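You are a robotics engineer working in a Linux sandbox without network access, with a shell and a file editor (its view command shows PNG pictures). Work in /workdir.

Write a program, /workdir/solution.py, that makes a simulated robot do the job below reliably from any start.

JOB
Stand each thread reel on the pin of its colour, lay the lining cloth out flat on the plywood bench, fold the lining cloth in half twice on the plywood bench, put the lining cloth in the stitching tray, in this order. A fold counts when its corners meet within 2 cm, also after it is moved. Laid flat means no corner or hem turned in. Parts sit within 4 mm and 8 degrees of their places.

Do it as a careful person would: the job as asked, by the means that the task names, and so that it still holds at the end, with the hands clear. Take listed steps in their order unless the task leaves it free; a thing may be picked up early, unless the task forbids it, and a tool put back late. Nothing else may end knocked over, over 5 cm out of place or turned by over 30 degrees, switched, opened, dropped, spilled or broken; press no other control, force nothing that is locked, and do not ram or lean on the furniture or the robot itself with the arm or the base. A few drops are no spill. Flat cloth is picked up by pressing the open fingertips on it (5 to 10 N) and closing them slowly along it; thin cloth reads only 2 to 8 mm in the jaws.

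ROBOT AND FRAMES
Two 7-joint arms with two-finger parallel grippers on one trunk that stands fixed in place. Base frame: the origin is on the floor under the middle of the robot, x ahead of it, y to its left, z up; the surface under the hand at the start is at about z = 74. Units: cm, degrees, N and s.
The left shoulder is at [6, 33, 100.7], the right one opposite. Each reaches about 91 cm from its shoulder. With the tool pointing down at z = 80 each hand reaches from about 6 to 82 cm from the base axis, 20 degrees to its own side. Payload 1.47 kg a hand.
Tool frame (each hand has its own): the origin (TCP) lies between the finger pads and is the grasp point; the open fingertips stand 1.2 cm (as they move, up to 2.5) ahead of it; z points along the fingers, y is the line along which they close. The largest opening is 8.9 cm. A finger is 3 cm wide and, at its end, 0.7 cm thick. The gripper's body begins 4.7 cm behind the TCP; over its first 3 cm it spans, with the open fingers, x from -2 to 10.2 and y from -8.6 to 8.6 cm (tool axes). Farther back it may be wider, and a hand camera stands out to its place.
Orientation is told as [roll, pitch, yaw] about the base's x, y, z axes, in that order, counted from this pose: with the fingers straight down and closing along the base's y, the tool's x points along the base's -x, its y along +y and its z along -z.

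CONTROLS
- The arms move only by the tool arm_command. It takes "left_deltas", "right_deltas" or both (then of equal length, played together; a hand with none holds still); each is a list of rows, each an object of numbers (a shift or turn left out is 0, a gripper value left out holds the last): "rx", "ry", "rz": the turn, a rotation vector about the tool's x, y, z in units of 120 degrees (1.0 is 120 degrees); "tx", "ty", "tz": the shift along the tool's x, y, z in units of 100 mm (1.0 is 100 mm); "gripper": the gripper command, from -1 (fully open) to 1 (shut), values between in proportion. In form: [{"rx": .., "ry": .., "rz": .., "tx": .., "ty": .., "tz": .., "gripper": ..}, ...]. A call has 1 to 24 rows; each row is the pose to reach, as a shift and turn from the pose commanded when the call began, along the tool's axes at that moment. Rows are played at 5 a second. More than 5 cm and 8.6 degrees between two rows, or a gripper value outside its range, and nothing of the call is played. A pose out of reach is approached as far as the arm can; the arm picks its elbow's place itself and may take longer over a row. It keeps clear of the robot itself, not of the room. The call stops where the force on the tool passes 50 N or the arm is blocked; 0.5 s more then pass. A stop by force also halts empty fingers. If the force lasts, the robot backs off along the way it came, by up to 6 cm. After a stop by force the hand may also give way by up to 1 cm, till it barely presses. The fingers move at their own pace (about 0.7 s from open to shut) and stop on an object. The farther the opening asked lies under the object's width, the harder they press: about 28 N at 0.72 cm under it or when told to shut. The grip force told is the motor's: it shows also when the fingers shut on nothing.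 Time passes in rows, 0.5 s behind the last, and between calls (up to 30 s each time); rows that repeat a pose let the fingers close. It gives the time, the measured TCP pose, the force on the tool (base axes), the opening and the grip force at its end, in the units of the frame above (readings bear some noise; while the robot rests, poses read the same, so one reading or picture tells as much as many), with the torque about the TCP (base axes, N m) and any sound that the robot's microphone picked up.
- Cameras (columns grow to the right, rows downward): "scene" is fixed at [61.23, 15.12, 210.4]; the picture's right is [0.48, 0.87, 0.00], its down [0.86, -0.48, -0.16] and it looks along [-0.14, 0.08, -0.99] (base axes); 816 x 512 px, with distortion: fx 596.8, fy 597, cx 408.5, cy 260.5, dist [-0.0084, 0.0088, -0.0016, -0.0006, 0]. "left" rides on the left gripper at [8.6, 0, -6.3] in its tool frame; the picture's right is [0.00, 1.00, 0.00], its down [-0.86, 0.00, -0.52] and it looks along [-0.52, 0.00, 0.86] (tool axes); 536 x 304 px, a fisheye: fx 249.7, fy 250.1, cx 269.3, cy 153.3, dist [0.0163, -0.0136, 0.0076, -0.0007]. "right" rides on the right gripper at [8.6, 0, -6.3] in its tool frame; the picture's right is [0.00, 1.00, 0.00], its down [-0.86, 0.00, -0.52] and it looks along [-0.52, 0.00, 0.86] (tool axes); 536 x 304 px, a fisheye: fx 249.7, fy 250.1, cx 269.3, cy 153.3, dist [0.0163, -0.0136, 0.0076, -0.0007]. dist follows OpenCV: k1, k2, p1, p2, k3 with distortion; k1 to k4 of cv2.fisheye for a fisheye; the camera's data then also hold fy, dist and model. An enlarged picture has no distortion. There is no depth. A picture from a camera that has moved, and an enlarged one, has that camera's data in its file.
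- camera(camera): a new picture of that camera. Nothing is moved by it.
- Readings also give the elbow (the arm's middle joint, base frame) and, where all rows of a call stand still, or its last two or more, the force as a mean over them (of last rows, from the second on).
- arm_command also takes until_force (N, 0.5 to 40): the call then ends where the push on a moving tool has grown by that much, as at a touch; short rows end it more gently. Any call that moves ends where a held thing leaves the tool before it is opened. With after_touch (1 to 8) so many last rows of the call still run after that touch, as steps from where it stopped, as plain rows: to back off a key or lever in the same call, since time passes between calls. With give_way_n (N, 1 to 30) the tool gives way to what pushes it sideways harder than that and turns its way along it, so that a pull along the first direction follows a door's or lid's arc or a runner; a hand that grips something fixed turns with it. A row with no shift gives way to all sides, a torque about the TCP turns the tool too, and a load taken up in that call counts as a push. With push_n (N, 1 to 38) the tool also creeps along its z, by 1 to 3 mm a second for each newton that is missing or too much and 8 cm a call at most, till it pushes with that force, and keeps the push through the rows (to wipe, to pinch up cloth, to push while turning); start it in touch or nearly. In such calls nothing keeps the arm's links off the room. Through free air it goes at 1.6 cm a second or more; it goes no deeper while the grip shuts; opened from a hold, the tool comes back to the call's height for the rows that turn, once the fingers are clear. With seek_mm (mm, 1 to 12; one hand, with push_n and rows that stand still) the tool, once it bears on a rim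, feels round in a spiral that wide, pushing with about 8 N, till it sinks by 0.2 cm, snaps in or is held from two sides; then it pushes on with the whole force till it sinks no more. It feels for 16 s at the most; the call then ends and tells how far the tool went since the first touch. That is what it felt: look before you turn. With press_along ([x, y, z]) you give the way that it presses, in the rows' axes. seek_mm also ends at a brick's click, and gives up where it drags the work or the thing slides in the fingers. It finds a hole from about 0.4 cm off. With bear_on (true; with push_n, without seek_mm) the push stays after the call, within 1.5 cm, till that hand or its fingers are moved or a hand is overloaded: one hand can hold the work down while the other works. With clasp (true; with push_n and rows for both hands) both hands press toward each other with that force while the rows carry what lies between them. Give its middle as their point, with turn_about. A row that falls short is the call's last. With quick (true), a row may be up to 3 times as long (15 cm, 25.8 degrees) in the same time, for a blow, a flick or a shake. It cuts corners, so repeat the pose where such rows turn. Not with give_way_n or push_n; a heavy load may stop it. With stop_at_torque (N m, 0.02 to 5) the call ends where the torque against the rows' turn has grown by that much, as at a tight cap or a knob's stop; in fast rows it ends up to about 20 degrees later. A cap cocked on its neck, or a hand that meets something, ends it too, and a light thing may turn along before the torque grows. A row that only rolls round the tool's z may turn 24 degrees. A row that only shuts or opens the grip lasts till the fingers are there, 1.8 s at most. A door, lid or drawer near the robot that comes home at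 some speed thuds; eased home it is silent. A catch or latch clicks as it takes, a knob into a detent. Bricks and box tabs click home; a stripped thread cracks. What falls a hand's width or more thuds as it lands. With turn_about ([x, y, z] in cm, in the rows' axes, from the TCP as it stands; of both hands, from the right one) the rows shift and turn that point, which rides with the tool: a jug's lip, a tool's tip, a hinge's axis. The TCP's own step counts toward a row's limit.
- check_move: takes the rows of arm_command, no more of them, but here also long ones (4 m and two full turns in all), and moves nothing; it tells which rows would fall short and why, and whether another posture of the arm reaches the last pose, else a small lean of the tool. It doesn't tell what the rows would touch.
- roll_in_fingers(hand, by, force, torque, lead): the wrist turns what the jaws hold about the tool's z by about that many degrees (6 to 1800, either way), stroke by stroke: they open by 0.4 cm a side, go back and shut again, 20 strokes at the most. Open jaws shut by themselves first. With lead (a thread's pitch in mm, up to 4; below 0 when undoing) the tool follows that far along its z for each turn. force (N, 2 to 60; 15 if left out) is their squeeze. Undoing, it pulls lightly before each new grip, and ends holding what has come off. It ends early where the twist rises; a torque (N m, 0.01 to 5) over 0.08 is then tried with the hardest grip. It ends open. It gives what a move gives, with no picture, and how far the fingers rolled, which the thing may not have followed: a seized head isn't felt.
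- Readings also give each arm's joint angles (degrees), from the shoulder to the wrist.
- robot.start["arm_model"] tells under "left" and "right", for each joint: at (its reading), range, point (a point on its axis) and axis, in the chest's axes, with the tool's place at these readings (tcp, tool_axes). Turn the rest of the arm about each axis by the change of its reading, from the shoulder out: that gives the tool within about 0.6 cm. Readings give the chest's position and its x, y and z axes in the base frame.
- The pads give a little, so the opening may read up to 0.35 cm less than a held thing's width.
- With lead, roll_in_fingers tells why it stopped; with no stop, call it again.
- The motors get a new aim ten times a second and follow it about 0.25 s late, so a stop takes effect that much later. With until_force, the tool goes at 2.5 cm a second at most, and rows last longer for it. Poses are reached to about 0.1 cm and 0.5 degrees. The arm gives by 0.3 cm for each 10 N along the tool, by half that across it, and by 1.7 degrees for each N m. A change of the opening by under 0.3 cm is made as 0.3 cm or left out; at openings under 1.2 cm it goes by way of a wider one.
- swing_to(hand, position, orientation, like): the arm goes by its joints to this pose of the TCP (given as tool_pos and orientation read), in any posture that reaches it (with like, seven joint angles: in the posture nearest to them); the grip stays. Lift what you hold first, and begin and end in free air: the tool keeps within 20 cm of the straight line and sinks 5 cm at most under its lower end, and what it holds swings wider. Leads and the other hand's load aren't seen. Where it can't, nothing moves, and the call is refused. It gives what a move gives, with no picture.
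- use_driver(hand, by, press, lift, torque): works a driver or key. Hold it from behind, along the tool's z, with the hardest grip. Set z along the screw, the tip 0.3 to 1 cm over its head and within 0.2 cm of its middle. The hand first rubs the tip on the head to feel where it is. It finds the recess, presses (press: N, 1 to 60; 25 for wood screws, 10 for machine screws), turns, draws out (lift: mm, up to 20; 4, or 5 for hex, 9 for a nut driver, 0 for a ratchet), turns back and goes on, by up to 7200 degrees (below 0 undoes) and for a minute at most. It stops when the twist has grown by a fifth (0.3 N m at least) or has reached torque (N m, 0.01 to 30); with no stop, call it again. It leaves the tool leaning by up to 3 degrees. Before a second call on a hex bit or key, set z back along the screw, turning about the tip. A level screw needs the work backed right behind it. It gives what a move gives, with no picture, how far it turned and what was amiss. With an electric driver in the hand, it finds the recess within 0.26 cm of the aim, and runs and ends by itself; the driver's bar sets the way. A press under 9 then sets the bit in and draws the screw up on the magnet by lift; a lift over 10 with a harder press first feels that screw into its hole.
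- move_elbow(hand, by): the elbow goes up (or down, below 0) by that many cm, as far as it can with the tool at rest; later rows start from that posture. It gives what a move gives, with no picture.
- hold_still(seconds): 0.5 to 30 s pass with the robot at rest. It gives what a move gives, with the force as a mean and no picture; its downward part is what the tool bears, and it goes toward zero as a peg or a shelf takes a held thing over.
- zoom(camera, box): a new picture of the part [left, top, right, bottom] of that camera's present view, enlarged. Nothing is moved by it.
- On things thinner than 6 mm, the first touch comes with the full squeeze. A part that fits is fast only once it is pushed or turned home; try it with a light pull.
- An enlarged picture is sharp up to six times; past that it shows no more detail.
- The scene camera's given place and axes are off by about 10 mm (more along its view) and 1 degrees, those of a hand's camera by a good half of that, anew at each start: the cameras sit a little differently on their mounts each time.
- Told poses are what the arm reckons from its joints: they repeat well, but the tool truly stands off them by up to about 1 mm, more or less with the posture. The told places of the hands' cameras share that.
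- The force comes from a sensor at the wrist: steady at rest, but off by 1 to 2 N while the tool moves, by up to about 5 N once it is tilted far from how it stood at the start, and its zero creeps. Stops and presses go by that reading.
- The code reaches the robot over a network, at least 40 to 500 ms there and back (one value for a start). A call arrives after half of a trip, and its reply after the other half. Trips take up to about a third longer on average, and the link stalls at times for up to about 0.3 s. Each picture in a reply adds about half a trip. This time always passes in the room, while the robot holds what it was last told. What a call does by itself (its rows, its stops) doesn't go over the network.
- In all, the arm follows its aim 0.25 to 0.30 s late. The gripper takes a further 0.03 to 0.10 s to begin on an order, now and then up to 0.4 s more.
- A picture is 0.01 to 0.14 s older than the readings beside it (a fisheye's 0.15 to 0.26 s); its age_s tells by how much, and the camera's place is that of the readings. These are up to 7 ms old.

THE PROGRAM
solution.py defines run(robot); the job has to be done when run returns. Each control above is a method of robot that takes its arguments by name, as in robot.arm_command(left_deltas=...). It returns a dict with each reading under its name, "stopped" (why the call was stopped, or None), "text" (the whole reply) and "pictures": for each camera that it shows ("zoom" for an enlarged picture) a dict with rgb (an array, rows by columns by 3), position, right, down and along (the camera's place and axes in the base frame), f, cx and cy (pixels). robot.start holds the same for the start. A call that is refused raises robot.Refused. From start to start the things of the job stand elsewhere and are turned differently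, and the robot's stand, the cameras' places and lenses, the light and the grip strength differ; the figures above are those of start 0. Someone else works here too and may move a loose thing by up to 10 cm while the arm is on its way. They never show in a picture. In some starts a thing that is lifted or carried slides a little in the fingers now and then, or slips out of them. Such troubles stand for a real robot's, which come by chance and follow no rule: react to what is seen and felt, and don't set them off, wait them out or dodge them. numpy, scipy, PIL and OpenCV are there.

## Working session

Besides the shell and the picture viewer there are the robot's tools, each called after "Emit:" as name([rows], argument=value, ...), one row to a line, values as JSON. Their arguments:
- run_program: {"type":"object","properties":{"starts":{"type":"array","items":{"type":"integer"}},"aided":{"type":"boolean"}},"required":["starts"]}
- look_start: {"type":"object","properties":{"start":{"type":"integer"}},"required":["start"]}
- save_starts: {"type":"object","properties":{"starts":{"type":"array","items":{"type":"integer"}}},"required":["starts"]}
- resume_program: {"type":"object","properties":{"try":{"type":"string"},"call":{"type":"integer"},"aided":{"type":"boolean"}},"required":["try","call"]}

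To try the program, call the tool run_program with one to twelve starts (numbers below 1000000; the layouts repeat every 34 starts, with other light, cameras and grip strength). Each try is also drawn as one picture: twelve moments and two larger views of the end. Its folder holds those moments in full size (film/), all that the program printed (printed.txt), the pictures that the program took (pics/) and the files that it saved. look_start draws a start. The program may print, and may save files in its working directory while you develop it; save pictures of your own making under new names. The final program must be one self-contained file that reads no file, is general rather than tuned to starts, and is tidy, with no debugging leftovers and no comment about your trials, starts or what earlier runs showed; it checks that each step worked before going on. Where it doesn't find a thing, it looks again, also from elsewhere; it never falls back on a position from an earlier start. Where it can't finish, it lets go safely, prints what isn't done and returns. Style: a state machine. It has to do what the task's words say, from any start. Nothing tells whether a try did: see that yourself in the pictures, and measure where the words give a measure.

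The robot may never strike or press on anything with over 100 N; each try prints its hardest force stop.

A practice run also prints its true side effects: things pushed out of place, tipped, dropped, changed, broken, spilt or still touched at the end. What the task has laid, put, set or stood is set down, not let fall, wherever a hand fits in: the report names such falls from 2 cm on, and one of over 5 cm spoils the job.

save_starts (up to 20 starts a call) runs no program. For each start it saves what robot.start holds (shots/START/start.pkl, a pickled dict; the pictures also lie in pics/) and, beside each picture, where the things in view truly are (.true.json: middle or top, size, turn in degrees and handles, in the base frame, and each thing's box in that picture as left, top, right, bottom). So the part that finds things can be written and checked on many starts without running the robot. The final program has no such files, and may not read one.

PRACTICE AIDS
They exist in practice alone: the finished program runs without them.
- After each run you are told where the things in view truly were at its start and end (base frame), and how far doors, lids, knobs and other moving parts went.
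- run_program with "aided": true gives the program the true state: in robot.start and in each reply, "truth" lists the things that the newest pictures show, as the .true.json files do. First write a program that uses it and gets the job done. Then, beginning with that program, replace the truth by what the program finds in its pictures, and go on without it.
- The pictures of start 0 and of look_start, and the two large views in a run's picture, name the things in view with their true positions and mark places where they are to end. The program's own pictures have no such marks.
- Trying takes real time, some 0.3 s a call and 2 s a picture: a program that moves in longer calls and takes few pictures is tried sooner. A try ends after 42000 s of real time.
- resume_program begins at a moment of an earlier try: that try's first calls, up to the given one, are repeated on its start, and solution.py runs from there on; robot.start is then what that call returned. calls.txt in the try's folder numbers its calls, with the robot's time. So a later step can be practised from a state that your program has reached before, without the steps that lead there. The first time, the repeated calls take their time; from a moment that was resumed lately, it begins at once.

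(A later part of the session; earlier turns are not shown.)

```bash
cd /workdir; cat src/f_world.py; cat src/e_outline.py
```

```text
# ---------------------------------------------------------------- the workplace

HAND_CAMERA, HAND_CAMERA_AIM = np.array([8.6, 0.0, -6.3]), unit([-0.42, 0.0, 0.91])
TRAVEL_Z, SHELF_Z = 91.0, 116.0


class Workplace:
    """What is known of the bench and the things on it, and the ways to look at them."""

    def __init__(self, body):
        self.body = body
        pictures = body.robot.start["pictures"]
        self.cameras = {name: Camera(name, pictures[name]) for name in ("scene", *HANDS)}
        self.first_views = [self.view(name, pictures[name]) for name in self.cameras]
        self.corner = find_bench(self.first_views)
        self.doubt = 2.0
        self.tray = self.board = None
        self.standing, self.seated, self.heap = {}, set(), []
        self.parkings = {}

    @property
    def bounds(self):
        return self.corner, self.corner + [BENCH_DEPTH, BENCH_WIDTH]

    def pin(self, colour):
        return self.tray.place(PINS[COLOURS.index(colour)])

    def seat(self, colour):
        """Where the top of a reel is on its pin."""
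        return at(self.pin(colour), SEATED_TOP_Z)

    def reel_tops(self, but=None):
        tops = {**self.standing, **{colour: self.seat(colour) for colour in self.seated}}
        return [top for colour, top in tops.items() if colour != but]

    def ground(self, xy):
        """The height of what a reel stands on at a place."""
        if (np.abs(self.tray.local(xy)) < TRAY_HALF).all():
            return DISC_Z if self.tray.local(xy)[1] > PIN_ROW - 3.4 else TRAY_FLOOR_Z
        on_board = self.board and (np.abs(self.board.local(xy)) < BOARD_HALF).all()
        return BENCH_Z + BOARD_THICKNESS if on_board else BENCH_Z

    def furniture(self):
        """The walls along the bench's left and far edges, the shelf on struts over its far right
        corner, the robot's own stand and all that is behind it."""
        (_, right), (far, left) = self.bounds
        return [block((50.0, left + 50.3), (200.0, 50.0), rounding=self.doubt),
                block((far + 50.0, 0.0), (50.0, 200.0), rounding=self.doubt),
                block((far, right), (28.5, 35.0), 130.0, 113.5, rounding=self.doubt),
                *[block((far, right + aside), (out, 1.0), 130.0, low, rounding=self.doubt)
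                  for aside in (3.2, 31.7) for out, low in ((8.0, 103.0), (15.0, 107.0), (22.0, 110.5))],
                block((4.0, 0.0), (11.5, 48.0), BENCH_Z + 1.0),
                block((-5.0, 0.0), rounding=3.0),
                block((-67.0, 0.0), (50.0, 200.0))]

    def blocks(self, but=None):
        """All that the hands must keep off, but for one reel."""
        blocks = self.furniture() + self.heap
        blocks += [block(top, top=top[2], rounding=REEL_RADIUS) for top in self.reel_tops(but)]
        blocks += [block(pin, top=PIN_TOP_Z, rounding=0.3) for pin in self.tray.place(PINS)] + self.board_blocks()
        x, y = np.subtract(TRAY_HALF, 0.5)
        for middle, half in (((x, 0), (0, y)), ((-x, 0), (0, y)), ((0, -y), (x, 0)), ((0, y), (x, 0))):
            blocks.append(block(self.tray.place(middle), half, TRAY_RIM_Z, yaw=self.tray.yaw, rounding=0.5))
        return blocks + [block(self.pin("white"), (x, 3.4), DISC_Z, yaw=self.tray.yaw)]

    def board_blocks(self):
        board = self.board
        return [block(board.centre, BOARD_HALF, BENCH_Z + BOARD_THICKNESS, yaw=board.yaw)] if board else []

    def bare(self, points):
        """How far points of the bench are from its front edge, the tray and the board."""
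        blocks = [block(self.tray.centre, TRAY_HALF, yaw=self.tray.yaw, rounding=0.5), *self.board_blocks()]
        return np.minimum(gaps(at(points, BENCH_Z / 2), blocks), points[..., 0] - self.corner[0])

    def in_tray(self, points):
        return (np.abs(self.tray.local(points) - TRAY_BAY) < np.add(TRAY_BAY_HALF, 0.5)).all()

    def overall(self, height=86.0):
        """The furniture, and a layer over the whole bench that covers whatever may be on it."""
        return self.furniture() + [block(np.mean(self.bounds, 0), (BENCH_DEPTH / 2, BENCH_WIDTH / 2), height)]

    def go(self, route):
        self.body.travel(route, self.overall())

    def view(self, name, picture):
        body = self.body
        arms = [body.arm[h].balls(body.joints(h)[None], body.opening(h)) for h in HANDS]
        return View(self.cameras[name], picture, [ball for middles, radii in arms for ball in zip(middles[0], radii)])

    def look(self, name):
        return self.view(name, self.body.call("camera", camera=name)["pictures"][name])

    def look_closer(self, points):
        """An enlarged picture of the scene that covers some points."""
        whole = self.first_views[0]
        pixels = whole.pixels(points, anywhere=True).reshape(-1, 2)
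        low = np.clip(pixels.min(0), 0, whole.size - 60)
        box = [int(v) for v in (*low, *np.clip(pixels.max(0), low + 60, whole.size))]
        return self.view("scene", self.body.call("zoom", camera="scene", box=box)["pictures"]["zoom"])

    def nearer_hand(self, point):
        return min(HANDS, key=lambda hand: length(point[:2] - self.body.arm[hand].shoulder[:2]))

    def look_at(self, hand, target, turn=0.0, tilt=25.0, distance=28.0):
        """Points a hand's camera at a target, as nearly from the asked side as the arm can."""
        outward = self.body.arm[hand].outward(target)
        options = []
        for t, lean, far in itertools.product(range(-100, 101, 20), (0, 12, 25, 40, 55), (0, 5, 12)):
            pose = Pose.tilted(target, outward + t, lean)
            pose = pose.shifted(-pose.axes @ (HAND_CAMERA + (distance + far) * HAND_CAMERA_AIM))
            behind = max(0.0, self.corner[0] - pose.pos[0])
            options.append((abs(t - turn) + abs(lean - tilt) + 4 * far + 10 * behind, [pose]))
        self.go(self.body.best_route(hand, options, MAX_OPENING, self.overall()))
        return self.look(hand)

    def parking(self, hand):
        """A place on a hand's own side, out of the other's way and the scene camera's view."""
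        if (hand, self.doubt) not in self.parkings:
            arm, options = self.body.arm[hand], []
            for facing, reach, z in itertools.product(range(-20, 61, 10), (25, 30, 36), (95, 101)):
                pos = at(arm.shoulder[:2] + reach * way(SIDE[hand] * facing), z)
                options.append((2 * abs(reach - 30) - z / 3 - facing, [Pose.tilted(pos, SIDE[hand] * (facing - 15))]))
            lane = Grid(self.corner + [2.0, 20.0], self.corner + [50.0, 97.0], 1.5).points(BENCH_Z)

            def price(route):
                middles, radii = arm.balls(route.postures, PINCH_OPENING)
                view = View(self.cameras["scene"], self.first_views[0].picture, zip(middles[0], radii))
                return route.price + 3 * view.hidden(lane).sum()

            routes = self.body.routes(hand, options, MAX_OPENING, self.overall())
            self.parkings[hand, self.doubt] = min(routes, key=lambda route: (route.room < 0, price(route)))
        return self.parkings[hand, self.doubt]

    def park(self, hand):
        route = self.parking(hand)
        if length(self.body.pose(hand).pos - route.keys[0].pos) > 1.0:
            self.go(route)

    def loose_tops(self, view, reach=200.0):
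        """The reel tops over the bench in a view but for those at the pins, which a pin on a pale disc may feign."""
        low, high = np.clip(view.position[:2] + [[-reach], [reach]], *self.bounds)
        pins = self.tray.place(PINS)
        return [(top, colour) for top, colour in find_reel_tops(view, low - 1.0, high + 1.0)
                if length(pins - view.slid(top, DISC_Z)[:2]).min() > DISC_RADIUS
                and length(pins - view.slid(top, SEATED_TOP_Z)[:2]).min() > REEL_RADIUS]

    def calibrate(self, views):
        """Adjusts the cameras and the places of tray and reels till all their lines of sight meet."""
        tops = [(view, top, colour) for view in views for top, colour in self.loose_tops(view)]
        named = [(top, colour) for view, top, colour in tops if colour and length(top - view.position) < 70.0]
        reels = {colour: np.median([top for top, c in named if c == colour], 0) for _, colour in named}
        sightings = []
        for view in views:
            tray = find_tray(view, self.tray.centre - 30.0, self.tray.centre + 30.0)
            seen = {COLOURS.index(colour): disc for colour, disc in (find_discs(view, tray) if tray else {}).items()}
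            for k, guess in enumerate(reels.values(), len(PINS)):
                near = min((top for v, top, _ in tops if v is view), key=lambda t: length(t - guess), default=guess + 9)
                if length(near - guess) < (4.5 if view.camera.name == "scene" else 3.0):
                    seen[k] = near
            if seen:
                sightings.append((view, list(seen), view.pixels(list(seen.values()), anywhere=True)))
        doubts = np.concatenate([camera.doubt for camera in self.cameras.values()])

        def misses(unknowns, heights, height_doubt, tolerance):
            errors, tray, places = np.split(unknowns, [len(doubts), len(doubts) + 3])
            for camera, error in zip(self.cameras.values(), errors.reshape(3, -1)):
                camera.error = error
            self.tray, self.standing = Frame(tray[:2], tray[2]), dict(zip(reels, places.reshape(-1, 3)))
            marks = np.vstack([at(self.tray.place(PINS), DISC_Z), places.reshape(-1, 3)])
            off = np.vstack([view.pixels(marks[seen], anywhere=True) - pixels for view, seen, pixels in sightings]) / 0.5
            off /= np.sqrt(1 + length(off) / tolerance + (length(off) / (3 * tolerance)) ** 2)[:, None]
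            return np.concatenate([errors / doubts, (places[2::3] - heights) / height_doubt, off.ravel()])

        unknowns = np.concatenate([0 * doubts, self.tray.centre, [self.tray.yaw], *reels.values()])
        for height_doubt, tolerance in ((0.5, 20.0), (0.03, 3.0)):
            heights = np.array([self.ground(self.standing.get(c, reels[c])) + REEL_HEIGHT for c in reels])
            unknowns = least_squares(misses, unknowns, args=(heights, height_doubt, tolerance), max_nfev=10).x
            misses(unknowns, heights, height_doubt, tolerance)
            self.board = find_board([v for v in views if v.camera.name != "right"], *self.bounds, self.tray)
        self.corner, self.doubt = find_bench(self.first_views + views[-1:]), 0.0

    def fit_tray(self, middles):
        """Moves the tray so that its pins are under the middles of their colours."""
        if middles:
            own = np.array([PINS[COLOURS.index(colour)] for colour in middles])
            seen = np.array(list(middles.values()))[:, :2]
            yaw = bearing((own[:, 0] - own[:, 0].mean()) @ seen) if len(middles) > 2 else self.tray.yaw
            self.tray = Frame(seen.mean(0) - Frame(np.zeros(2), yaw).place(own.mean(0)), yaw)

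    def note_tray(self, view):
        """Brings the tray's place up to date. Returns the free discs and the seated tops that show."""
        def marks(tray):
            tops = find_seated(view, tray)
            discs = {c: middle for c, middle in find_discs(view, tray).items() if c not in self.seated | set(tops)}
            return len(discs) + len(tops), tray, discs, tops

        found = marks(self.tray)
        if found[0] < 3:
            middle = self.pin("white")
            rough = find_tray(view, middle - 28.0, middle + 28.0, self.seated, self.tray.yaw + np.arange(-60, 61, 2))
            found = max(found, marks(rough or self.tray), key=lambda option: option[0])
        _, self.tray, discs, tops = found
        self.fit_tray({**discs, **tops})
        return discs, tops

    def note_reels(self, view):
        """Brings the places of the standing reels in a hand's view up to date. Returns their colours."""
        seen = set()
        for top, colour in self.loose_tops(view, 26.0):
            z = self.ground(top) + REEL_HEIGHT
            if gaps(at(top, BENCH_Z), self.heap) > 2.0 or top[2] < z + 0.7:
                top = view.slid(top, z)
            lost = set(COLOURS) - self.seated - set(self.standing)
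            known = [c for c, old in self.standing.items() if length((top - old)[:2]) < 2.4]
            if known and colour not in lost:
                colour = known[0]
            elif len(lost) == 1 and not colour:
                colour, = lost
            if colour and colour not in self.seated | seen:
                self.standing = {c: old for c, old in self.standing.items() if c not in known} | {colour: top}
                seen.add(colour)
        return seen

    def note_heap(self, view):
        """Covers the cloth with blocks that grow higher toward its middle."""
        grid = Grid(*self.bounds, 0.5)
        inside = ndimage.distance_transform_edt(largest_patch(cloth_share(view.tones_at(grid.points(76.0))) > 0.5))
        cells = np.argwhere(inside[::7, ::7] > 1) * 7
        self.heap = [block(grid.place(cell), top=min(83.0, 77.5 + 0.6 * inside[tuple(cell)]), rounding=2.0)
                     for cell in cells]

    def cloth_outline(self):
        """The cloth as the scene camera sees it, or a hand's where the shelf is in the way."""
        for hand in HANDS:
            self.park(hand)
        grid = Grid(self.bounds[0] - 4.0, self.bounds[1], 0.5)
        points = grid.points(BENCH_Z)
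        scene = self.look("scene")
        self.note_tray(scene)
        points = points[largest_patch(cloth_share(scene.tones_at(points)) > 0.5)]
        if not len(points):
            raise Setback("the lining cloth is not to be seen")
        around, middle = points[::5, None] + at(4.0 * spokes(8), 0.0), points.mean(0)
        z = self.ground(middle) + CLOTH_THICKNESS
        if self.in_tray(middle) and gaps(scene.slid(around, SHELF_Z), self.furniture()).min() < 0:
            bay = at(self.tray.place(TRAY_BAY), z)
            return Outline(self.look_at(self.nearer_hand(bay), bay, tilt=12.0, distance=38.0), bay - 26.0, bay + 26.0, z)
        return Outline(self.look_closer(around), points.min(0) - 4.0, points.max(0) + 4.0, z)


# ---------------------------------------------------------------- seeing the cloth

def cloth_share(seen):
    """From 0 beside the red cloth to 1 on it; a half on its edge."""
    return np.nan_to_num(np.clip(seen[..., 1] / 0.84, 0, 1) * (seen[..., 2] < 0.17 + 0.25 * seen[..., 1]))


def largest_patch(mask):
    labels, count = ndimage.label(ndimage.binary_opening(mask, iterations=2))
    if not count:
        return labels > 0
    patch = labels == 1 + np.bincount(labels.ravel())[1:].argmax()
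    return ndimage.binary_fill_holes(ndimage.binary_dilation(patch, iterations=3, mask=mask))


def fit_line(points):
    """A point of the line through points, its way from first to last, and how far they stray from it."""
    middle = points.mean(0)
    _, spread, axes = np.linalg.svd(points - middle, full_matrices=False)
    return middle, axes[0] * np.sign(axes[0] @ (points[-1] - points[0]) + 1e-9), spread[1] / math.sqrt(len(points))


def crossing(a, a_way, b, b_way):
    return a + a_way * ((b - a) @ across(b_way)) / (a_way @ across(b_way) + 1e-9)


@dataclass
class Tip:
    """A point of the cloth's outline that juts out. ways: along the outline, ahead and back.
    corner: where these would meet. quality: from 0 to 1, how much it looks like a free corner of the cloth."""
    index: int
    point: np.ndarray
    ways: tuple
    corner: np.ndarray
    quality: float


class Outline:
    """The cloth as a view shows it in the plan. rim: points around it, anticlockwise, STEP apart."""

    STEP = 0.25

    def __init__(self, view, low, high, z=BENCH_Z + CLOTH_THICKNESS):
        self.grid = Grid(low, high, 0.125)
        seen = cv2.GaussianBlur(np.nan_to_num(view.tones_at(self.grid.points(z))), (0, 0), 0.8)
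        self.mask = largest_patch(cloth_share(seen) > 0.5)
        self.area = self.mask.sum() * self.grid.cell ** 2
        if self.area < 60.0:
            raise Setback("the lining cloth is not to be seen")
        contours, _ = cv2.findContours(self.mask.astype(np.uint8), cv2.RETR_EXTERNAL, cv2.CHAIN_APPROX_NONE)
        rim = ndimage.gaussian_filter1d(self.grid.place(max(contours, key=len)[:, 0, ::-1]), 1.0, axis=0, mode="wrap")
        run = np.concatenate([[0.0], np.cumsum(length(np.diff(rim, axis=0)))])
        self.rim = np.column_stack([np.interp(np.arange(0.0, run[-1], self.STEP), run, line) for line in rim.T])
        self.depth = ndimage.distance_transform_edt(self.mask) * self.grid.cell
        lightness = seen[..., 0]
        self.creases = np.abs(cv2.GaussianBlur(lightness, (0, 0), 1.0) - cv2.GaussianBlur(lightness, (0, 0), 3.0))

    def stretch(self, index, start, end):
        """The rim's points between two distances along it from a point."""
        steps = np.linspace(start, end, round(abs(end - start) / self.STEP) + 1) / self.STEP
        return self.rim[(index + np.round(steps).astype(int)) % len(self.rim)]

    @cached_property
    def tips(self):
        ahead, back = unit(np.roll(self.rim, -8, 0) - self.rim), unit(self.rim - np.roll(self.rim, 8, 0))
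        turn = np.degrees(np.arctan2((across(back.T).T * ahead).sum(1), (back * ahead).sum(1)))
        return [self.tip(k) for k in np.flatnonzero((turn > 30) & (turn == ndimage.maximum_filter1d(turn, 21, mode="wrap")))]

    def tip(self, index):
        (a, ahead, a_stray), (b, back, b_stray) = (fit_line(self.stretch(index, 0.75 * s, 5.0 * s)) for s in (1, -1))
        point = self.rim[index]
        angle = (bearing(back) - bearing(ahead)) % 360
        corner = crossing(a, ahead, b, back)
        blunt = length(corner - point)
        inside = point + Grid((0.0, 0.0), (6.0, 6.0), 0.25).points(0.0)[..., :2] @ np.array([ahead, back])
        inside = inside[self.grid.read(self.depth, inside) > 0.9]
        creased = np.mean(self.grid.read(self.creases, inside) > 0.02) if len(inside) else 1.0
        quality = (np.interp(angle, (15, 50, 78, 100, 125, 160), (0.5, 0.8, 1.0, 1.0, 0.3, 0.1))
                   * np.interp(blunt, (0.4, 1.2), (1.0, 0.5))
                   * np.interp(a_stray + b_stray, (0.08, 0.3), (1.0, 0.6))
                   * np.interp(creased, (0.02, 0.3), (1.0, 0.6)))
        return Tip(index, point, (ahead, back), corner if blunt < 1.5 else point, float(quality))

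    def worth(self, a, b):
        """How likely it is that the cloth falls open when it hangs from two tips: most of all if
        a whole edge runs from the one to the other."""
        apart = length(a.point - b.point)
        run = self.STEP * min((a.index - b.index) % len(self.rim), (b.index - a.index) % len(self.rim))
        whole = max(np.interp(run - side, (-9.0, -1.0, 1.0, 5.0), (0.0, 1.0, 1.0, 0.0)) * weight
                    for side, weight in zip(CLOTH_SIDES, (1.0, 0.85)))
        straight = np.interp(apart / run, (0.82, 0.95, 0.99), (0.0, 0.8, 1.0))
        return (a.quality + b.quality + min(a.quality, b.quality)) * (0.4 + whole * straight) * min(apart / 32.0, 1.0)

    @cached_property
    def corners(self):
        """Those of the four-sided figure that fits the rim, anticlockwise."""
        corners = cv2.boxPoints(cv2.minAreaRect(self.rim.astype(np.float32))).astype(float)
        for tolerance in (3.0, 1.0):
            sides = []
            for a, b in zip(corners, np.roll(corners, -1, 0)):
                along, off = Frame(a, bearing(b - a)).local(self.rim).T
                near = (np.abs(off) < tolerance) & (along > tolerance) & (along < length(b - a) - tolerance)
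                sides.append(fit_line(self.rim[near])[:2] if near.sum() > 20 else (a, unit(b - a)))
            corners = np.array([crossing(*sides[k - 1], *sides[k]) for k in range(4)])
        return corners

    @property
    def sides(self):
        return length(np.roll(self.corners, -1, 0) - self.corners)

    @property
    def unevenness(self):
        """How far the rim and its four-sided figure are apart at the most."""
        figure = self.corners.astype(np.float32)
        return max(max(abs(cv2.pointPolygonTest(figure, tuple(point), True)) for point in self.rim[::2]),
                   length(self.rim[:, None] - self.corners).min(0).max())
```

View /workdir/runs/056_start7/film.png

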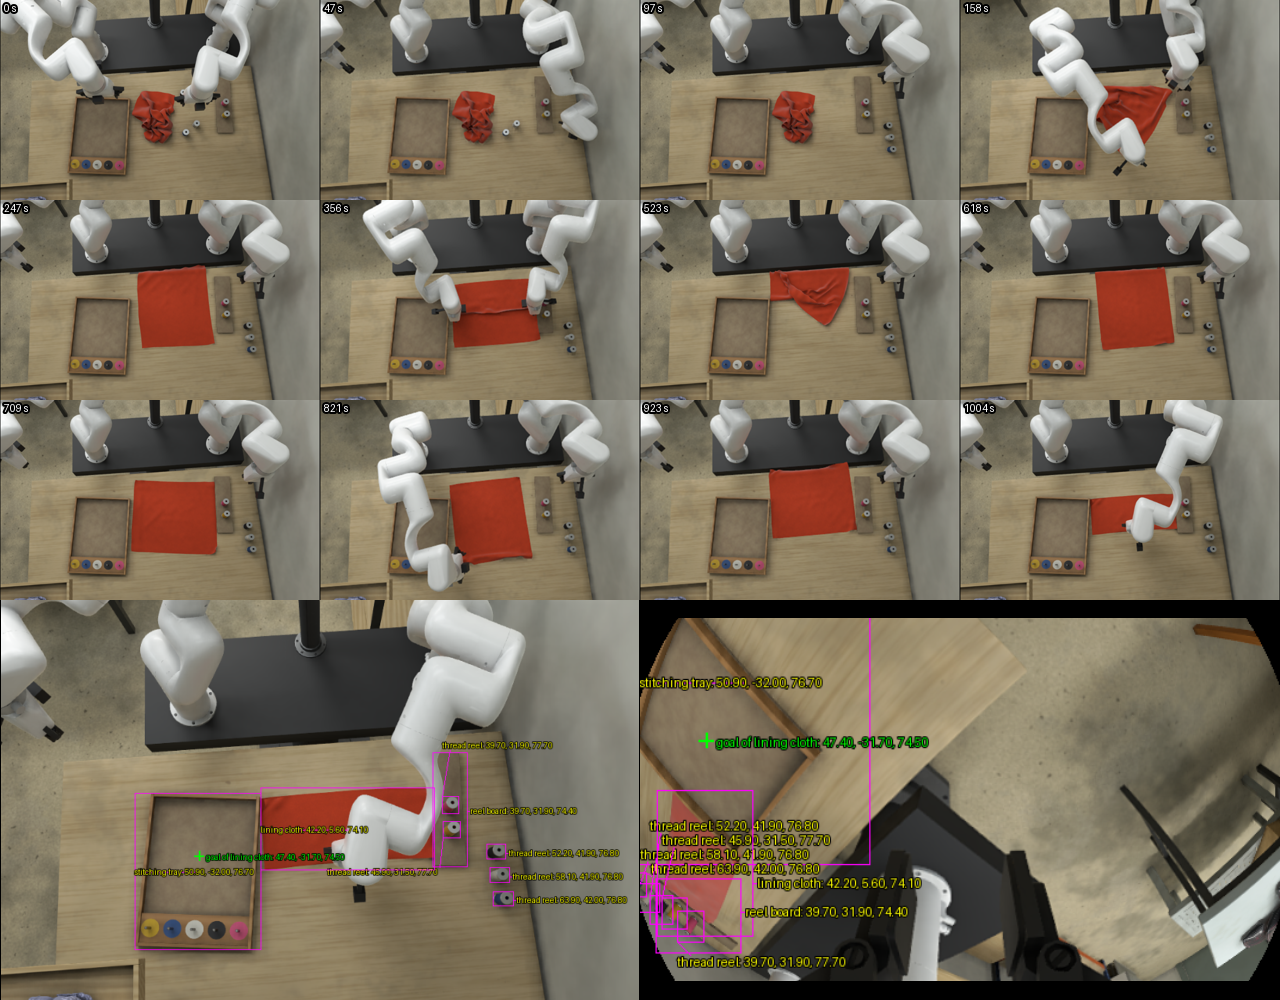

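```bash
cd /workdir; cat exp/res.py; cat dev/z.sh; cat dev/last.sh; ls exp dev; cat src/d_view.py | sed -n 1,143p; cat dev/lib.py
```

```text
MOMENTS={'035_54:214': {'cams': {'scene': [[0.22043299486759615, -0.3550772660483711, 0.4424832158203254, 0.3586561301137584, 0.9675744669912706, -0.2493565285961421, 0.18512200081490748], [4.8948140144348145, 0.16216659545898438, -0.2533144950866699]], 'left': [[-0.3166910548586453, -0.052669923252704115, -0.13637172590731061, -0.03439784764310739, 0.33912569828910283, -0.11908812813830288, -0.02241302763852047], [5.0126800537109375, 0.1750936508178711, -0.3259315490722656]], 'right': [[0.05265500485750687, -0.044130326772984424, 0.8306796474143948, -0.3712822376145223, -0.33639716904266276, 0.7187610584525779, 0.16710556901437476], [4.993870258331299, 0.1497044563293457, -0.32964658737182617]]}, 'corner': [25.0, -57.5], 'tray': [53.54815093109147, -31.50142484233475, 252.96919265753937], 'board': [46.5, 39.5, 168.0], 't': 482.4}, '035_93:182': {'cams': {'scene': [[0.3304476358904907, 0.4821248492656807, 0.6748902995162331, -0.7970148308191853, -0.28327399554543947, 1.3024038164120548, 0.17090015247492568], [4.947845458984375, 0.062131404876708984, -0.22957468032836914]], 'left': [[-0.3341664546879177, -0.06779566708673448, -0.42858091340537013, 0.20196311324037455, 0.09625833235748868, 0.31010081627975833, 0.10623061454298302], [4.894869327545166, 0.17612934112548828, -0.31287240982055664]], 'right': [[-0.10783043936141506, -0.4654520571298064, -0.31974551706459503, -0.6503885457080771, 0.7161676675657503, 0.8608204052150289, 0.2663308356065447], [5.006730556488037, 0.14884567260742188, -0.3067302703857422]]}, 'corner': [20.0, -62.0], 'tray': [61.83581770681502, -39.402380207342716, 259.39223174898507], 'board': [42.5, 36.0, 177.0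], 't': 405.1}, '035_60:223': {'cams': {'scene': [[0.2623246521691955, 0.22589984466121704, -0.9395831283048236, 0.2208688826663211, 0.5018837729529452, 0.8493368858364111, -0.3095966169731269], [4.940126895904541, 0.10668420791625977, -0.2602829933166504]], 'left': [[0.13383782101050937, 0.05730362698435521, -0.3509025584765231, -0.2655622674539136, -0.18251522915648102, 0.1249647923205012, 0.07610065348861456], [5.003892421722412, 0.0912485122680664, -0.2682638168334961]], 'right': [[0.1800994165433404, 0.4267138758923428, -0.6678846027655043, -0.3067255119769834, -0.2968606091902107, -0.1324664398179537, -0.3721987553171732], [5.111556053161621, 0.09255123138427734, -0.2601323127746582]]}, 'corner': [25.0, -52.5], 'tray': [57.654865588575525, -25.647869967590292, 322.39335213053846], 'board': [44.0, 45.5, 165.0], 't': 539.0}, '035_37:221': {'cams': {'scene': [[-0.382197112594392, 0.21391488216668605, 1.0899340621468359, 0.3084475458441536, -0.45352104741728466, 0.2471589259263505, 0.1903622730041885], [5.11423921585083, 0.1639547348022461, -0.32277345657348633]], 'left': [[-0.7579496202425925, -0.15082317279107657, 0.7454969797859736, -0.3091608158584396, 0.30661266037242696, -0.0445626257116484, 0.14412680795408225], [5.064444065093994, 0.12851905822753906, -0.3019247055053711]], 'right': [[-0.06213441340877511, -0.42575417543977434, 0.18233479940542777, -0.4197535976632633, 0.432260238918482, -0.2904259111195321, -0.3694437339128486], [5.01716423034668, 0.21227359771728516, -0.3352069854736328]]}, 'corner': [20.0, -57.5], 'tray': [56.37475762472631, -28.984090347678954, 21.698425303003155], 'board': [39.5, 39.5, 0.0], 't': 519.9}}
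class _Proxy:
    def __init__(s,r,start): s._r,s.start=r,start
    def __getattr__(s,k): return getattr(s._r,k)
def resumed(robot):
    st=dict(robot.start); st.update(robot.hold_still(seconds=.5)); pics={}
    for c in('left','right','scene'):
        r=robot.camera(camera=c); pics[c]=r['pictures'][c]
    st['pictures']=pics; st['truth']=r.get('truth',[])
    name=min(MOMENTS,key=lambda k:abs(MOMENTS[k]['t']+2-st['time_s'])); M=MOMENTS[name]; log('MOMENT',name,st['time_s'])
    global find_bench,_t0
    _t0=_time.time()
    fb=find_bench; find_bench=lambda v:np.array(M['corner'])
    j=Job(_Proxy(robot,st)); p=j.place; find_bench=fb
    for c,(e,w) in M['cams'].items(): p.cameras[c].error=np.array(e); p.cameras[c].wood=np.array(w,np.float32)
    p.doubt=0.; p.tray=Frame(np.array(M['tray'][:2]),M['tray'][2]); p.board=M['board'] and Frame(np.array(M['board'][:2]),M['board'][2])
    for t in truth(j.body,'stitching tray'):
        if 'centre' in t and length(np.array(t['centre'][:2])-p.tray.centre)>1.5: log('TRAY MOVED',t)
    for c,t in zip(COLOURS,truth(j.body,'thread reel')):
        if t['centre'][2]>78.5: p.seated=set(COLOURS)
        else: p.standing[c]=np.array(t['centre'])+[0,0,2.8]
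    _json.dump({k:v for k,v in M.items() if k!='t'},open('calib.json','w'))
    j.begin_cloth(); _cloth[0]=1
    return name,j
def CT(j): return np.array(cloth_truth(j.body)['own_corners'])
def run(robot):
    try: experiment(*resumed(robot))
    except _Watchdog: print('WATCHDOG')
    except Exception: log('CRASH',_tb.format_exc()); print(_tb.format_exc()[-600:])
#!/bin/bash
cd /workdir; echo "Q=dict($1); QD=dict($2)" > exp/q.py; ./build.sh exp/dbg.py exp/res.py exp/zlib.py exp/q.py exp/${3:-z2}.py
#!/bin/bash
cd /workdir; d=$(ls -d runs/* | tail -1); echo $d $(date +%H:%M); grep -E "PINCH|LOOK|SETB|CRASH|Error|NOTE" $d/log.txt | sed -E 's/(uneven \S+ folds \S+).*/\1/' | cut -c1-170 | uniq | tail -${1:-12}; cp $d/sheet.png tmp/a.png
dev:
acc.py
c1.py
c2.py
c3.py
common.py
cs.py
d2.py
diag.py
dry.py
dry10.py
dry11.py
dry3.py
dry4.py
dry5.py
dry6.py
dry7.py
dry8.py
dry9.py
e15.py
e2.py
ed.py
edge.py
ev.py
f1.py
f2log.py
folds.py
fr.py
hc.py
hem.py
hg.py
hp.py
ikfit.py
ins.py
last.sh
lay.py
lays.py
lays2.py
lib.py
lifts.py
lk.py
looks.py
ly.py
mkres.py
mock.py
mockc.py
mockd.py
mockl.py
mont.py
moved.py
mp.py
mz.py
ns.py
outl.py
ov.py
par.sh
pics.py
pk.py
plan34.py
rack.py
recal.py
rl.py
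room.py
rows.py
s1.py
s2.py
s3.py
seat.py
seq.py
sl.py
slide.py
sp.py
sq.py
st.py
t1.py
t9.py
tab.py
tips.py
tops_data.py
tops_stat.py
tops_test.py
tr.py
tri.py
trp.py
two.py
why.py
z.sh
zs.py

exp:
dbg.py
e1.py
e2.py
e3.py
q.py
quick.py
reelonly.py
res.py
x1.py
x10.py
x11.py
x12.py
x2.py
x3.py
x4.py
x5.py
x6.py
x7.py
x8.py
x9.py
y1.py
y2.py
y3.py
y4.py
y5.py
y6.py
y7.py
y8.py
y9.py
z1.py
z10.py
z11.py
z2.py
z3.py
z4.py
z5.py
z6.py
z7.py
z8.py
z9.py
zlib.py


# ---------------------------------------------------------------- cameras

def tones(rgb):
    """Logarithmic lightness, redness and blueness: a colour cast only shifts them."""
    red, green, blue = np.moveaxis(np.log(np.asarray(rgb, np.float32) + 8.0), -1, 0)
    return np.stack([(red + green + blue) / 3, red - green, blue - green], -1)


class Camera:
    """What is learnt of a camera: the errors of its mount and lens, and the tone in which it sees the bench."""

    def __init__(self, name, picture):
        self.name = name
        self.error = np.zeros(7)  # shift in cm, turn in degrees, focal length in per cent
        self.doubt = np.array([1.0, 1.0, 2.0, 1.0, 1.0, 1.0, 1.0]) * (1.0 if name == "scene" else 0.6)
        self.wood = np.zeros(3, np.float32)
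        seen = View(self, picture).tones_at(Grid((28.0, -25.0), (95.0, 45.0), 1.0).points(BENCH_Z))
        seen = seen[(seen[..., 1] < 0.5) & (seen[..., 0] > np.nanpercentile(seen[..., 0], 40))]
        self.wood = np.median(seen, 0)


class Grid:
    """Square cells over a part of the plan; rows run along x and columns along y."""

    def __init__(self, low, high, cell):
        self.low, self.cell = np.asarray(low, float)[:2], cell
        self.shape = tuple(np.ceil((np.asarray(high)[:2] - self.low) / cell).astype(int))

    def place(self, cells):
        return self.low + np.asarray(cells) * self.cell

    def points(self, z):
        return at(self.place(np.moveaxis(np.indices(self.shape), 0, -1)), z)

    def read(self, values, xy):
        cells = np.moveaxis((np.asarray(xy)[..., :2] - self.low) / self.cell, -1, 0)
        found = ndimage.map_coordinates(values, cells.reshape(2, -1), order=1, mode="nearest")
        return found.reshape(cells.shape[1:])


class View:
    """A picture with its camera's geometry, and balls that cover the arms as they then stood."""

    def __init__(self, camera, picture, balls=()):
        self.camera, self.picture, self.balls = camera, picture, list(balls)
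        self.rgb = np.ascontiguousarray(picture["rgb"])
        self.size = np.array(self.rgb.shape[1::-1])
        self.focal = np.array([picture["f"], picture.get("fy", picture["f"])])
        self.middle = np.array([picture["cx"], picture["cy"]])
        self.told_axes = np.column_stack([picture["right"], picture["down"], picture["along"]])

    @property
    def position(self):
        return self.picture["position"] + self.told_axes @ self.camera.error[:3]

    @property
    def axes(self):
        return self.told_axes @ turning(self.camera.error[3:6])

    def pixels(self, points, anywhere=False):
        """Where points show in the picture; NaN for those outside it."""
        x, y, z = np.moveaxis((np.asarray(points, float) - self.position) @ self.axes, -1, 0)
        radius = np.hypot(x, y) + 1e-9
        angle = np.arctan2(radius, z)
        model = self.picture.get("model")
        if model == "fisheye":
            scale = angle * np.polyval([*self.picture["dist"][3::-1], 1.0], angle ** 2) / radius
            x, y = x * scale, y * scale
        else:
            x, y = x / np.maximum(z, 1e-3), y / np.maximum(z, 1e-3)
            if model:
                k1, k2, p1, p2, k3 = self.picture["dist"]
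                r2 = x * x + y * y
                scale = np.polyval([k3, k2, k1, 1.0], r2) + 2 * (p1 * y + p2 * x)
                x, y = x * scale + p2 * r2, y * scale + p1 * r2
        pixels = np.stack([x, y], -1) * self.focal * (1 + self.camera.error[6] / 100) + self.middle
        shown = (angle < 1.05) & ((pixels >= 0) & (pixels <= self.size - 1)).all(-1)
        return np.where(shown[..., None] | anywhere, pixels, np.nan)

    def tones_at(self, points):
        """The tones seen toward points, counted from the bench's; NaN outside the picture."""
        pixels = self.pixels(points).astype(np.float32)
        lookup = np.nan_to_num(pixels).reshape(-1, pixels.shape[-2], 2)
        rgb = cv2.remap(self.rgb, lookup, None, cv2.INTER_LINEAR).reshape(*pixels.shape[:-1], 3)
        return tones(rgb) - self.camera.wood + 0 * pixels[..., :1]

    def hidden(self, points, more_balls=()):
        """Which points lie behind the arms, or behind more balls."""
        rays = unit(np.asarray(points, float) - self.position).astype(np.float32)
        behind = np.zeros(rays.shape[:-1], bool)
        for middle, radius in self.balls + list(more_balls):
            distance = length(middle - self.position)
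            if distance > 2.5 * radius:
                behind |= rays @ unit(middle - self.position).astype(np.float32) > math.cos(radius / distance)
        return behind

    def slant(self, point):
        """How far a point's line of sight runs sideways for each cm of height."""
        return length((self.position - point)[:2]) / (self.position[2] - point[2])

    def slid(self, points, z):
        """Points moved along their lines of sight to a height."""
        rays = np.asarray(points, float) - self.position
        return self.position + rays * ((z - self.position[2]) / rays[..., 2])[..., None]


def ring_mean(values, inner, outer, cell):
    reach = math.ceil(outer / cell)
    radius = np.hypot(*np.mgrid[-reach:reach + 1, -reach:reach + 1]) * cell
    kernel = ((radius >= inner) & (radius <= outer)).astype(np.float32)
    return cv2.filter2D(np.asarray(values, np.float32), -1, kernel / kernel.sum())


def peaks(score, least, apart):
    """The cells where a score tops its surroundings, best first."""
    cells = np.argwhere((score > least) & (score == ndimage.maximum_filter(score, apart)))
    return cells[np.argsort(-score[tuple(cells.T)])]


def fit_circle(view, centre, radius):
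    """Fits the rim of an evenly coloured level disc near a point of its plane. Returns its middle,
    its radius and the share of the rim that is seen."""
    z, middle, rays = centre[2], np.array(centre[:2]), spokes(64)
    for span in (0.3 * radius, 0.18 * radius):
        radii = radius + np.linspace(-span, span, 41)
        seen = view.tones_at(at(middle + rays[:, None] * radii[:, None], z))
        change = length(ndimage.gaussian_filter1d(seen * [1.0, 2.0, 2.0], 2.0, axis=1, order=1, mode="nearest"))
        shown = np.isfinite(change).all(1)
        if shown.sum() < 32:
            return np.array(centre), radius, 0.0
        change = change[shown]
        near = np.abs(np.arange(41) - change.argmax(1)[:, None]) <= 8
        weights = np.maximum(change - 0.6 * change.max(1, keepdims=True), 1e-9) * near
        rim = middle + rays[shown] * (weights @ radii / weights.sum(1))[:, None]
        for tolerance in (0.3, 0.2, 0.1, 0.06, 0.05, 0.05):
            misses = length(rim - middle) - radius
            trust = 1 / (1 + (misses / tolerance) ** 2)
            slopes = np.column_stack([unit(rim - middle), np.ones(len(rim))])
            step = np.linalg.lstsq(slopes * trust[:, None], misses * trust, rcond=None)[0]
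            middle, radius = middle + step[:2], radius + step[2]
    return at(middle, z), radius, np.sum(np.abs(misses) < 0.1) / len(rays)
import glob,sys,os,time,re
from common import *
from mont import montage
for _f in sorted(glob.glob('/workdir/src/*.py')): exec(compile(open(_f).read(),_f,'exec'))
np.set_printoptions(precision=2,suppress=True,linewidth=170)
def calls(run): return {j['n']:j for j in map(json.loads,open(f'/workdir/runs/{run}/joints.jsonl'))}
def run_views(run):
    """call number -> View, with that run's calibration"""
    D=f'/workdir/runs/{run}'; J=calls(run); cal=json.load(open(D+'/calib.json')) if os.path.exists(D+'/calib.json') else None
    cams={c:Camera(c,loadpic(f'{D}/pics/000_{c}.png')) for c in('scene','left','right')}
    if cal:
        for c in cams: cams[c].error=np.array((cal['cams'][c][0]+[0])[:7])
    fs=sorted((f for f in glob.glob(D+'/pics/*.png') if not os.path.basename(f).startswith('000')),key=lambda f:int(os.path.basename(f).split('_')[0]))
    ns=[n for n,j in J.items() if j['control'] in('camera','zoom')][:len(fs)]
    class L(dict):
        def __missing__(s,n):
            v=View(cams[n],loadpic(f'{D}/pics/000_{n}.png')) if isinstance(n,str) else View(cams[J[n]['args']['camera']],loadpic(fs[ns.index(n)])); s[n]=v
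            prev=[j for k,j in J.items() if not isinstance(n,str) and k<n and 'left_width' in j]
            if prev:
                for h in HANDS:
                    c,r=Arm(h,[0,0,100.7]).balls(np.array([prev[-1][h+'_joint angles']]),prev[-1][h+'_width']); v.balls+=list(zip(c[0],r))
            return v
    V=L(); V.ns=ns; V.J=J; V.cams=cams; V.cal=cal; return V
```

```bash
cd /workdir; cat exp/zlib.py; grep -n "LOOK\|STATE" runs/035_start54/log.txt | awk -F'#' '{print}' | grep -B1 -A1 "#21[0-9]" | cut -c1-220; cat dev/why.py dev/dry3.py | head -70
```

```text
from PIL import Image
_shots=[]
def snap(j,hand,tag=''):
    r=j.body.call('camera',camera=hand)['pictures'][hand]['rgb']
    im=np.ascontiguousarray(r[70:304,118:418]); cv2.putText(im,tag,(4,16),0,.5,(255,255,0),1); _shots.append(im)
def snap_scene(j,tag=''):
    c=j.cloth.rim; v=j.place.look_closer(at(c[::5,None]+4*spokes(8),74.)); r=v.picture['rgb']; s=min(300/r.shape[1],234/r.shape[0])
    im=np.zeros((234,300,3),np.uint8); r=cv2.resize(r,None,fx=s,fy=s,interpolation=cv2.INTER_AREA)[:234,:300]; im[:r.shape[0],:r.shape[1]]=r
    cv2.putText(im,tag,(4,16),0,.5,(255,255,0),1); _shots.append(im)
def sheet(n=4):
    s=_shots+[0*_shots[0]]*(-len(_shots)%n)
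    Image.fromarray(np.vstack([np.hstack(s[k:k+n]) for k in range(0,len(s),n)])).save('sheet.png')
def spread_now(j):
    C=CT(j); return f'{length(C[:,None]-C).max():.1f}'
_p0=Job.pinch
def _p1(self,grips):
    _p0(self,grips)
    for h in grips: zsnap(self,h,f'{h} w{self.body.opening(h)}')
    note(self,'pinched')
Job.pinch=_p1
_r0=Job.release
def _r1(self,down,opened,opening):
    
    note(self,'down')
    _r0(self,down,opened,opening)
Job.release=_r1
def zsnap(j,hand,tag=''):
    r=j.body.call('zoom',camera=hand,box=[188,150,348,275])['pictures']['zoom']['rgb']
    im=cv2.resize(r,(300,234),interpolation=cv2.INTER_AREA)[::-1,::-1]; im=np.ascontiguousarray(np.clip(255*(im/255.)**.7,0,255).astype(np.uint8)); cv2.putText(im,tag,(4,226),0,.5,(255,255,0),1); _shots.append(im)
def wrench(b,h): return np.r_[b.force(h),b.readings[h+'_wrist_torque']]
def share(b,h,pinch,zero):
    W=wrench(b,h)-zero; s=at(pinch.sweep,0.); w=b.opening(h); ax=np.cross(s,UP)
    lever=(100*W[3:]@ax-tip_ahead(w)*(W[:3]@s))/max(W[2],1)
    return f'w{w} F{W[2]:.0f} in{50+50*lever/(w/2+.35):.0f}%'
def note(j,tag):
    C=CT(j); log('NOTE',tag,'S',spread_now(j),' '.join(','.join(f'{v:.1f}' for v in c) for c in C))
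_apart=apart
def apart(a,b): return _apart(a,b)+1.0
415:STATE look_at_cloth
421:  LOOK #214 area 824 sides [21.71 37.29 21.77 37.81] uneven 0.3 folds 1 stuck 0 (0.51, [[37.4, 29.1, 74.1], [37.1, -8.7, 74.1], [37.2, -8.8, 74.1], [37.3, 28.9, 74.1]])
422:STATE fold_over
from dry3 import *
def explain(j):
    """makes cloth_routes tell why it fails"""
    body=j.body; cr=j.cloth_routes
    def routes(options,**how):
        R=cr(options,**how); s=[]
        if not all(options.values()): print('    no grip',[h for h,o in options.items() if not o]); return R
        counts=G['leg_counts'](itertools.chain(*options.values())); ends=np.cumsum([0,*counts]); ok={}
        for h,o in options.items():
            arm=body.arm[h]; first,reached=arm.solve([x[1][0] for x in o]*3,np.repeat(G['SWIVELS'],len(o))); oo=list(itertools.compress(o*3,reached))
            if how.get('onward'): oo=o; first=np.tile(body.joints(h),(len(o),1)); reached=np.ones(len(o),bool)
            post,_=arm.follow(first[reached],[G['between'](x[1],counts) for x in oo])
            pos=np.array([[p.pos for p in [x[1][0]]+G['between'](x[1],counts)] for x in oo])
            tcp=arm.tool(*arm.links(post.reshape(-1,7)))[0].reshape(pos.shape)
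            good=(length(tcp-pos)<.3); rng=arm.in_range(post); room=body.room(h,post,5.5,j.place.blocks())
            def far(m): return np.where(m.all(1),ends[-1]+1,np.argmin(m,1))
            f=np.minimum(np.minimum(far(good),far(rng)),far(room>0)); b=f.argmax(); ok[h]=post[f>ends[-1]]
            if f[b]>ends[-1]: s.append(f'{h} ok {len(ok[h])}')
            else: i=f[b]; s.append(f'{h} fails leg {np.searchsorted(ends,i)} at {pos[b,i].round()} reach {good[b,i]:d} range {rng[b,i]:d} {post[b,i].round()} room {room[b,i]:.1f}')
        if not R and all(len(v) for v in ok.values()) and len(ok)==2:
            A=[G['apart'](body.arm['left'].balls(a,5.5),body.arm['right'].balls(b,5.5)) for a in ok['left'][:25] for b in ok['right'][:25]]
            a=max(A,key=min); s.append(f'apart {a.min():.1f} leg {np.searchsorted(ends,a.argmin())}')
        print('   ',*s,'FOUND' if R else '',sep=' | '); return R
    j.cloth_routes=routes
from dry import *
import types
G['LIMIT'][:]=[1e9,1e9]
class Fake:
    def __init__(s,C): s.C=np.array(C,np.float32)
    def tones_at(s,P):
        m=np.ones(P.shape[:-1],bool); C=s.C
        sg=np.sign(across(C[1]-C[0])@(C[2]-C[1]))
        for a,b in zip(C,np.roll(C,-1,0)): m&=sg*((b-a)[0]*(P[...,1]-a[1])-(b-a)[1]*(P[...,0]-a[0]))>0
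        return np.stack([m*0+.5,m*.84,m*0.],-1).astype(np.float32)
def outline(C): return G['Outline'](Fake(C),C.min(0)-4,C.max(0)+4)
def stretchy(j):
    at_=j.body.attempt
    def att(*legs,**o):
        if o.get('until_force')==2.5: legs=[{h:j.body.pose(h).shifted([0,SIDE[h]*.5]) for h in HANDS}]
        return at_(*legs,**o)
    j.body.attempt=att
def park(p):
    for h in HANDS: p.park(h)
def blunt(C,ks):
    D=[]
    for k in range(4): D+=[C[k]+5*unit(C[k-1]-C[k]),C[k]+5*unit(C[k-3]-C[k])] if k in ks else [C[k]]
    return np.array(D)
if __name__=='__main__':
  for n in map(int,sys.argv[1:]):
    m,j,p,C=dry_job(n,.4); C=C[:,:2]; out=[n]; t0=time.process_time(); stretchy(j)
    try:
        for ks,ridge in (((0,1),True),((2,3),True),((2,3),False)) if os.environ.get('LIFT','1')=='1' else ():
            G['P']['ridge']=ridge; j.cloth=outline(blunt(C,ks))
            park(p); j.lift_cloth(); out.append('lift '+' '.join(f'{g[0].spot.round()}' for g in j.holding.values())+f' {"R" if j.pleated else "E"} away{j.away:d}'); j.lay_cloth(); out[-1]+=f' w{j.way_laid[1]:.0f} away{j.way_laid[2]:d} d{j.way_laid[3]}'
        j.cloth=outline(C); j.folds=0; j.closed=[]
        for f in (0,1):
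            park(p); m.held=(.2,.4)[f]; t1=time.process_time()
            pr,R,cl=j.plan_fold(j.cloth.corners,f); t1=time.process_time()-t1
            if not R: out.append('NOFOLD'); break
            j.plan_fold=lambda *a:(pr,R,cl); j.fold_cloth(); del j.plan_fold
            o=G['P']['opening'][f]/2
            a,b=[r.keys[-3].tips[:2] for r in R]; half=length(a-b)/2+G['P']['inset'][f]; hang=R[0].keys[2].tips[2]-76.5
            C=Frame((a+b)/2,bearing(-cl[-1])).place([(-o,-half),(hang,-half),(hang,half),(-o,half)])
            out.append(f'f{f} {pr:.0f} in{bearing(R[0].note[0].sweep):.0f} way{bearing(-cl[-1]):.0f} {2*half:.0f}x{hang+o:.0f} {t1:.0f}s')
            j.cloth=outline(C); j.folds=f+1
        else:
            park(p)
            pr,R=j.plan_carry(j.cloth.corners,j.closed); out.append(f'carry {pr:.0f} {[(r.hand[0],round(length(r.keys[-3].lean))) for r in R]}'); j.carry_cloth()
    except G['Setback'] as e: out.append(repr(e))
    print(*out,f'{time.process_time()-t0:.0f}s',sep=' | ',flush=True)
```

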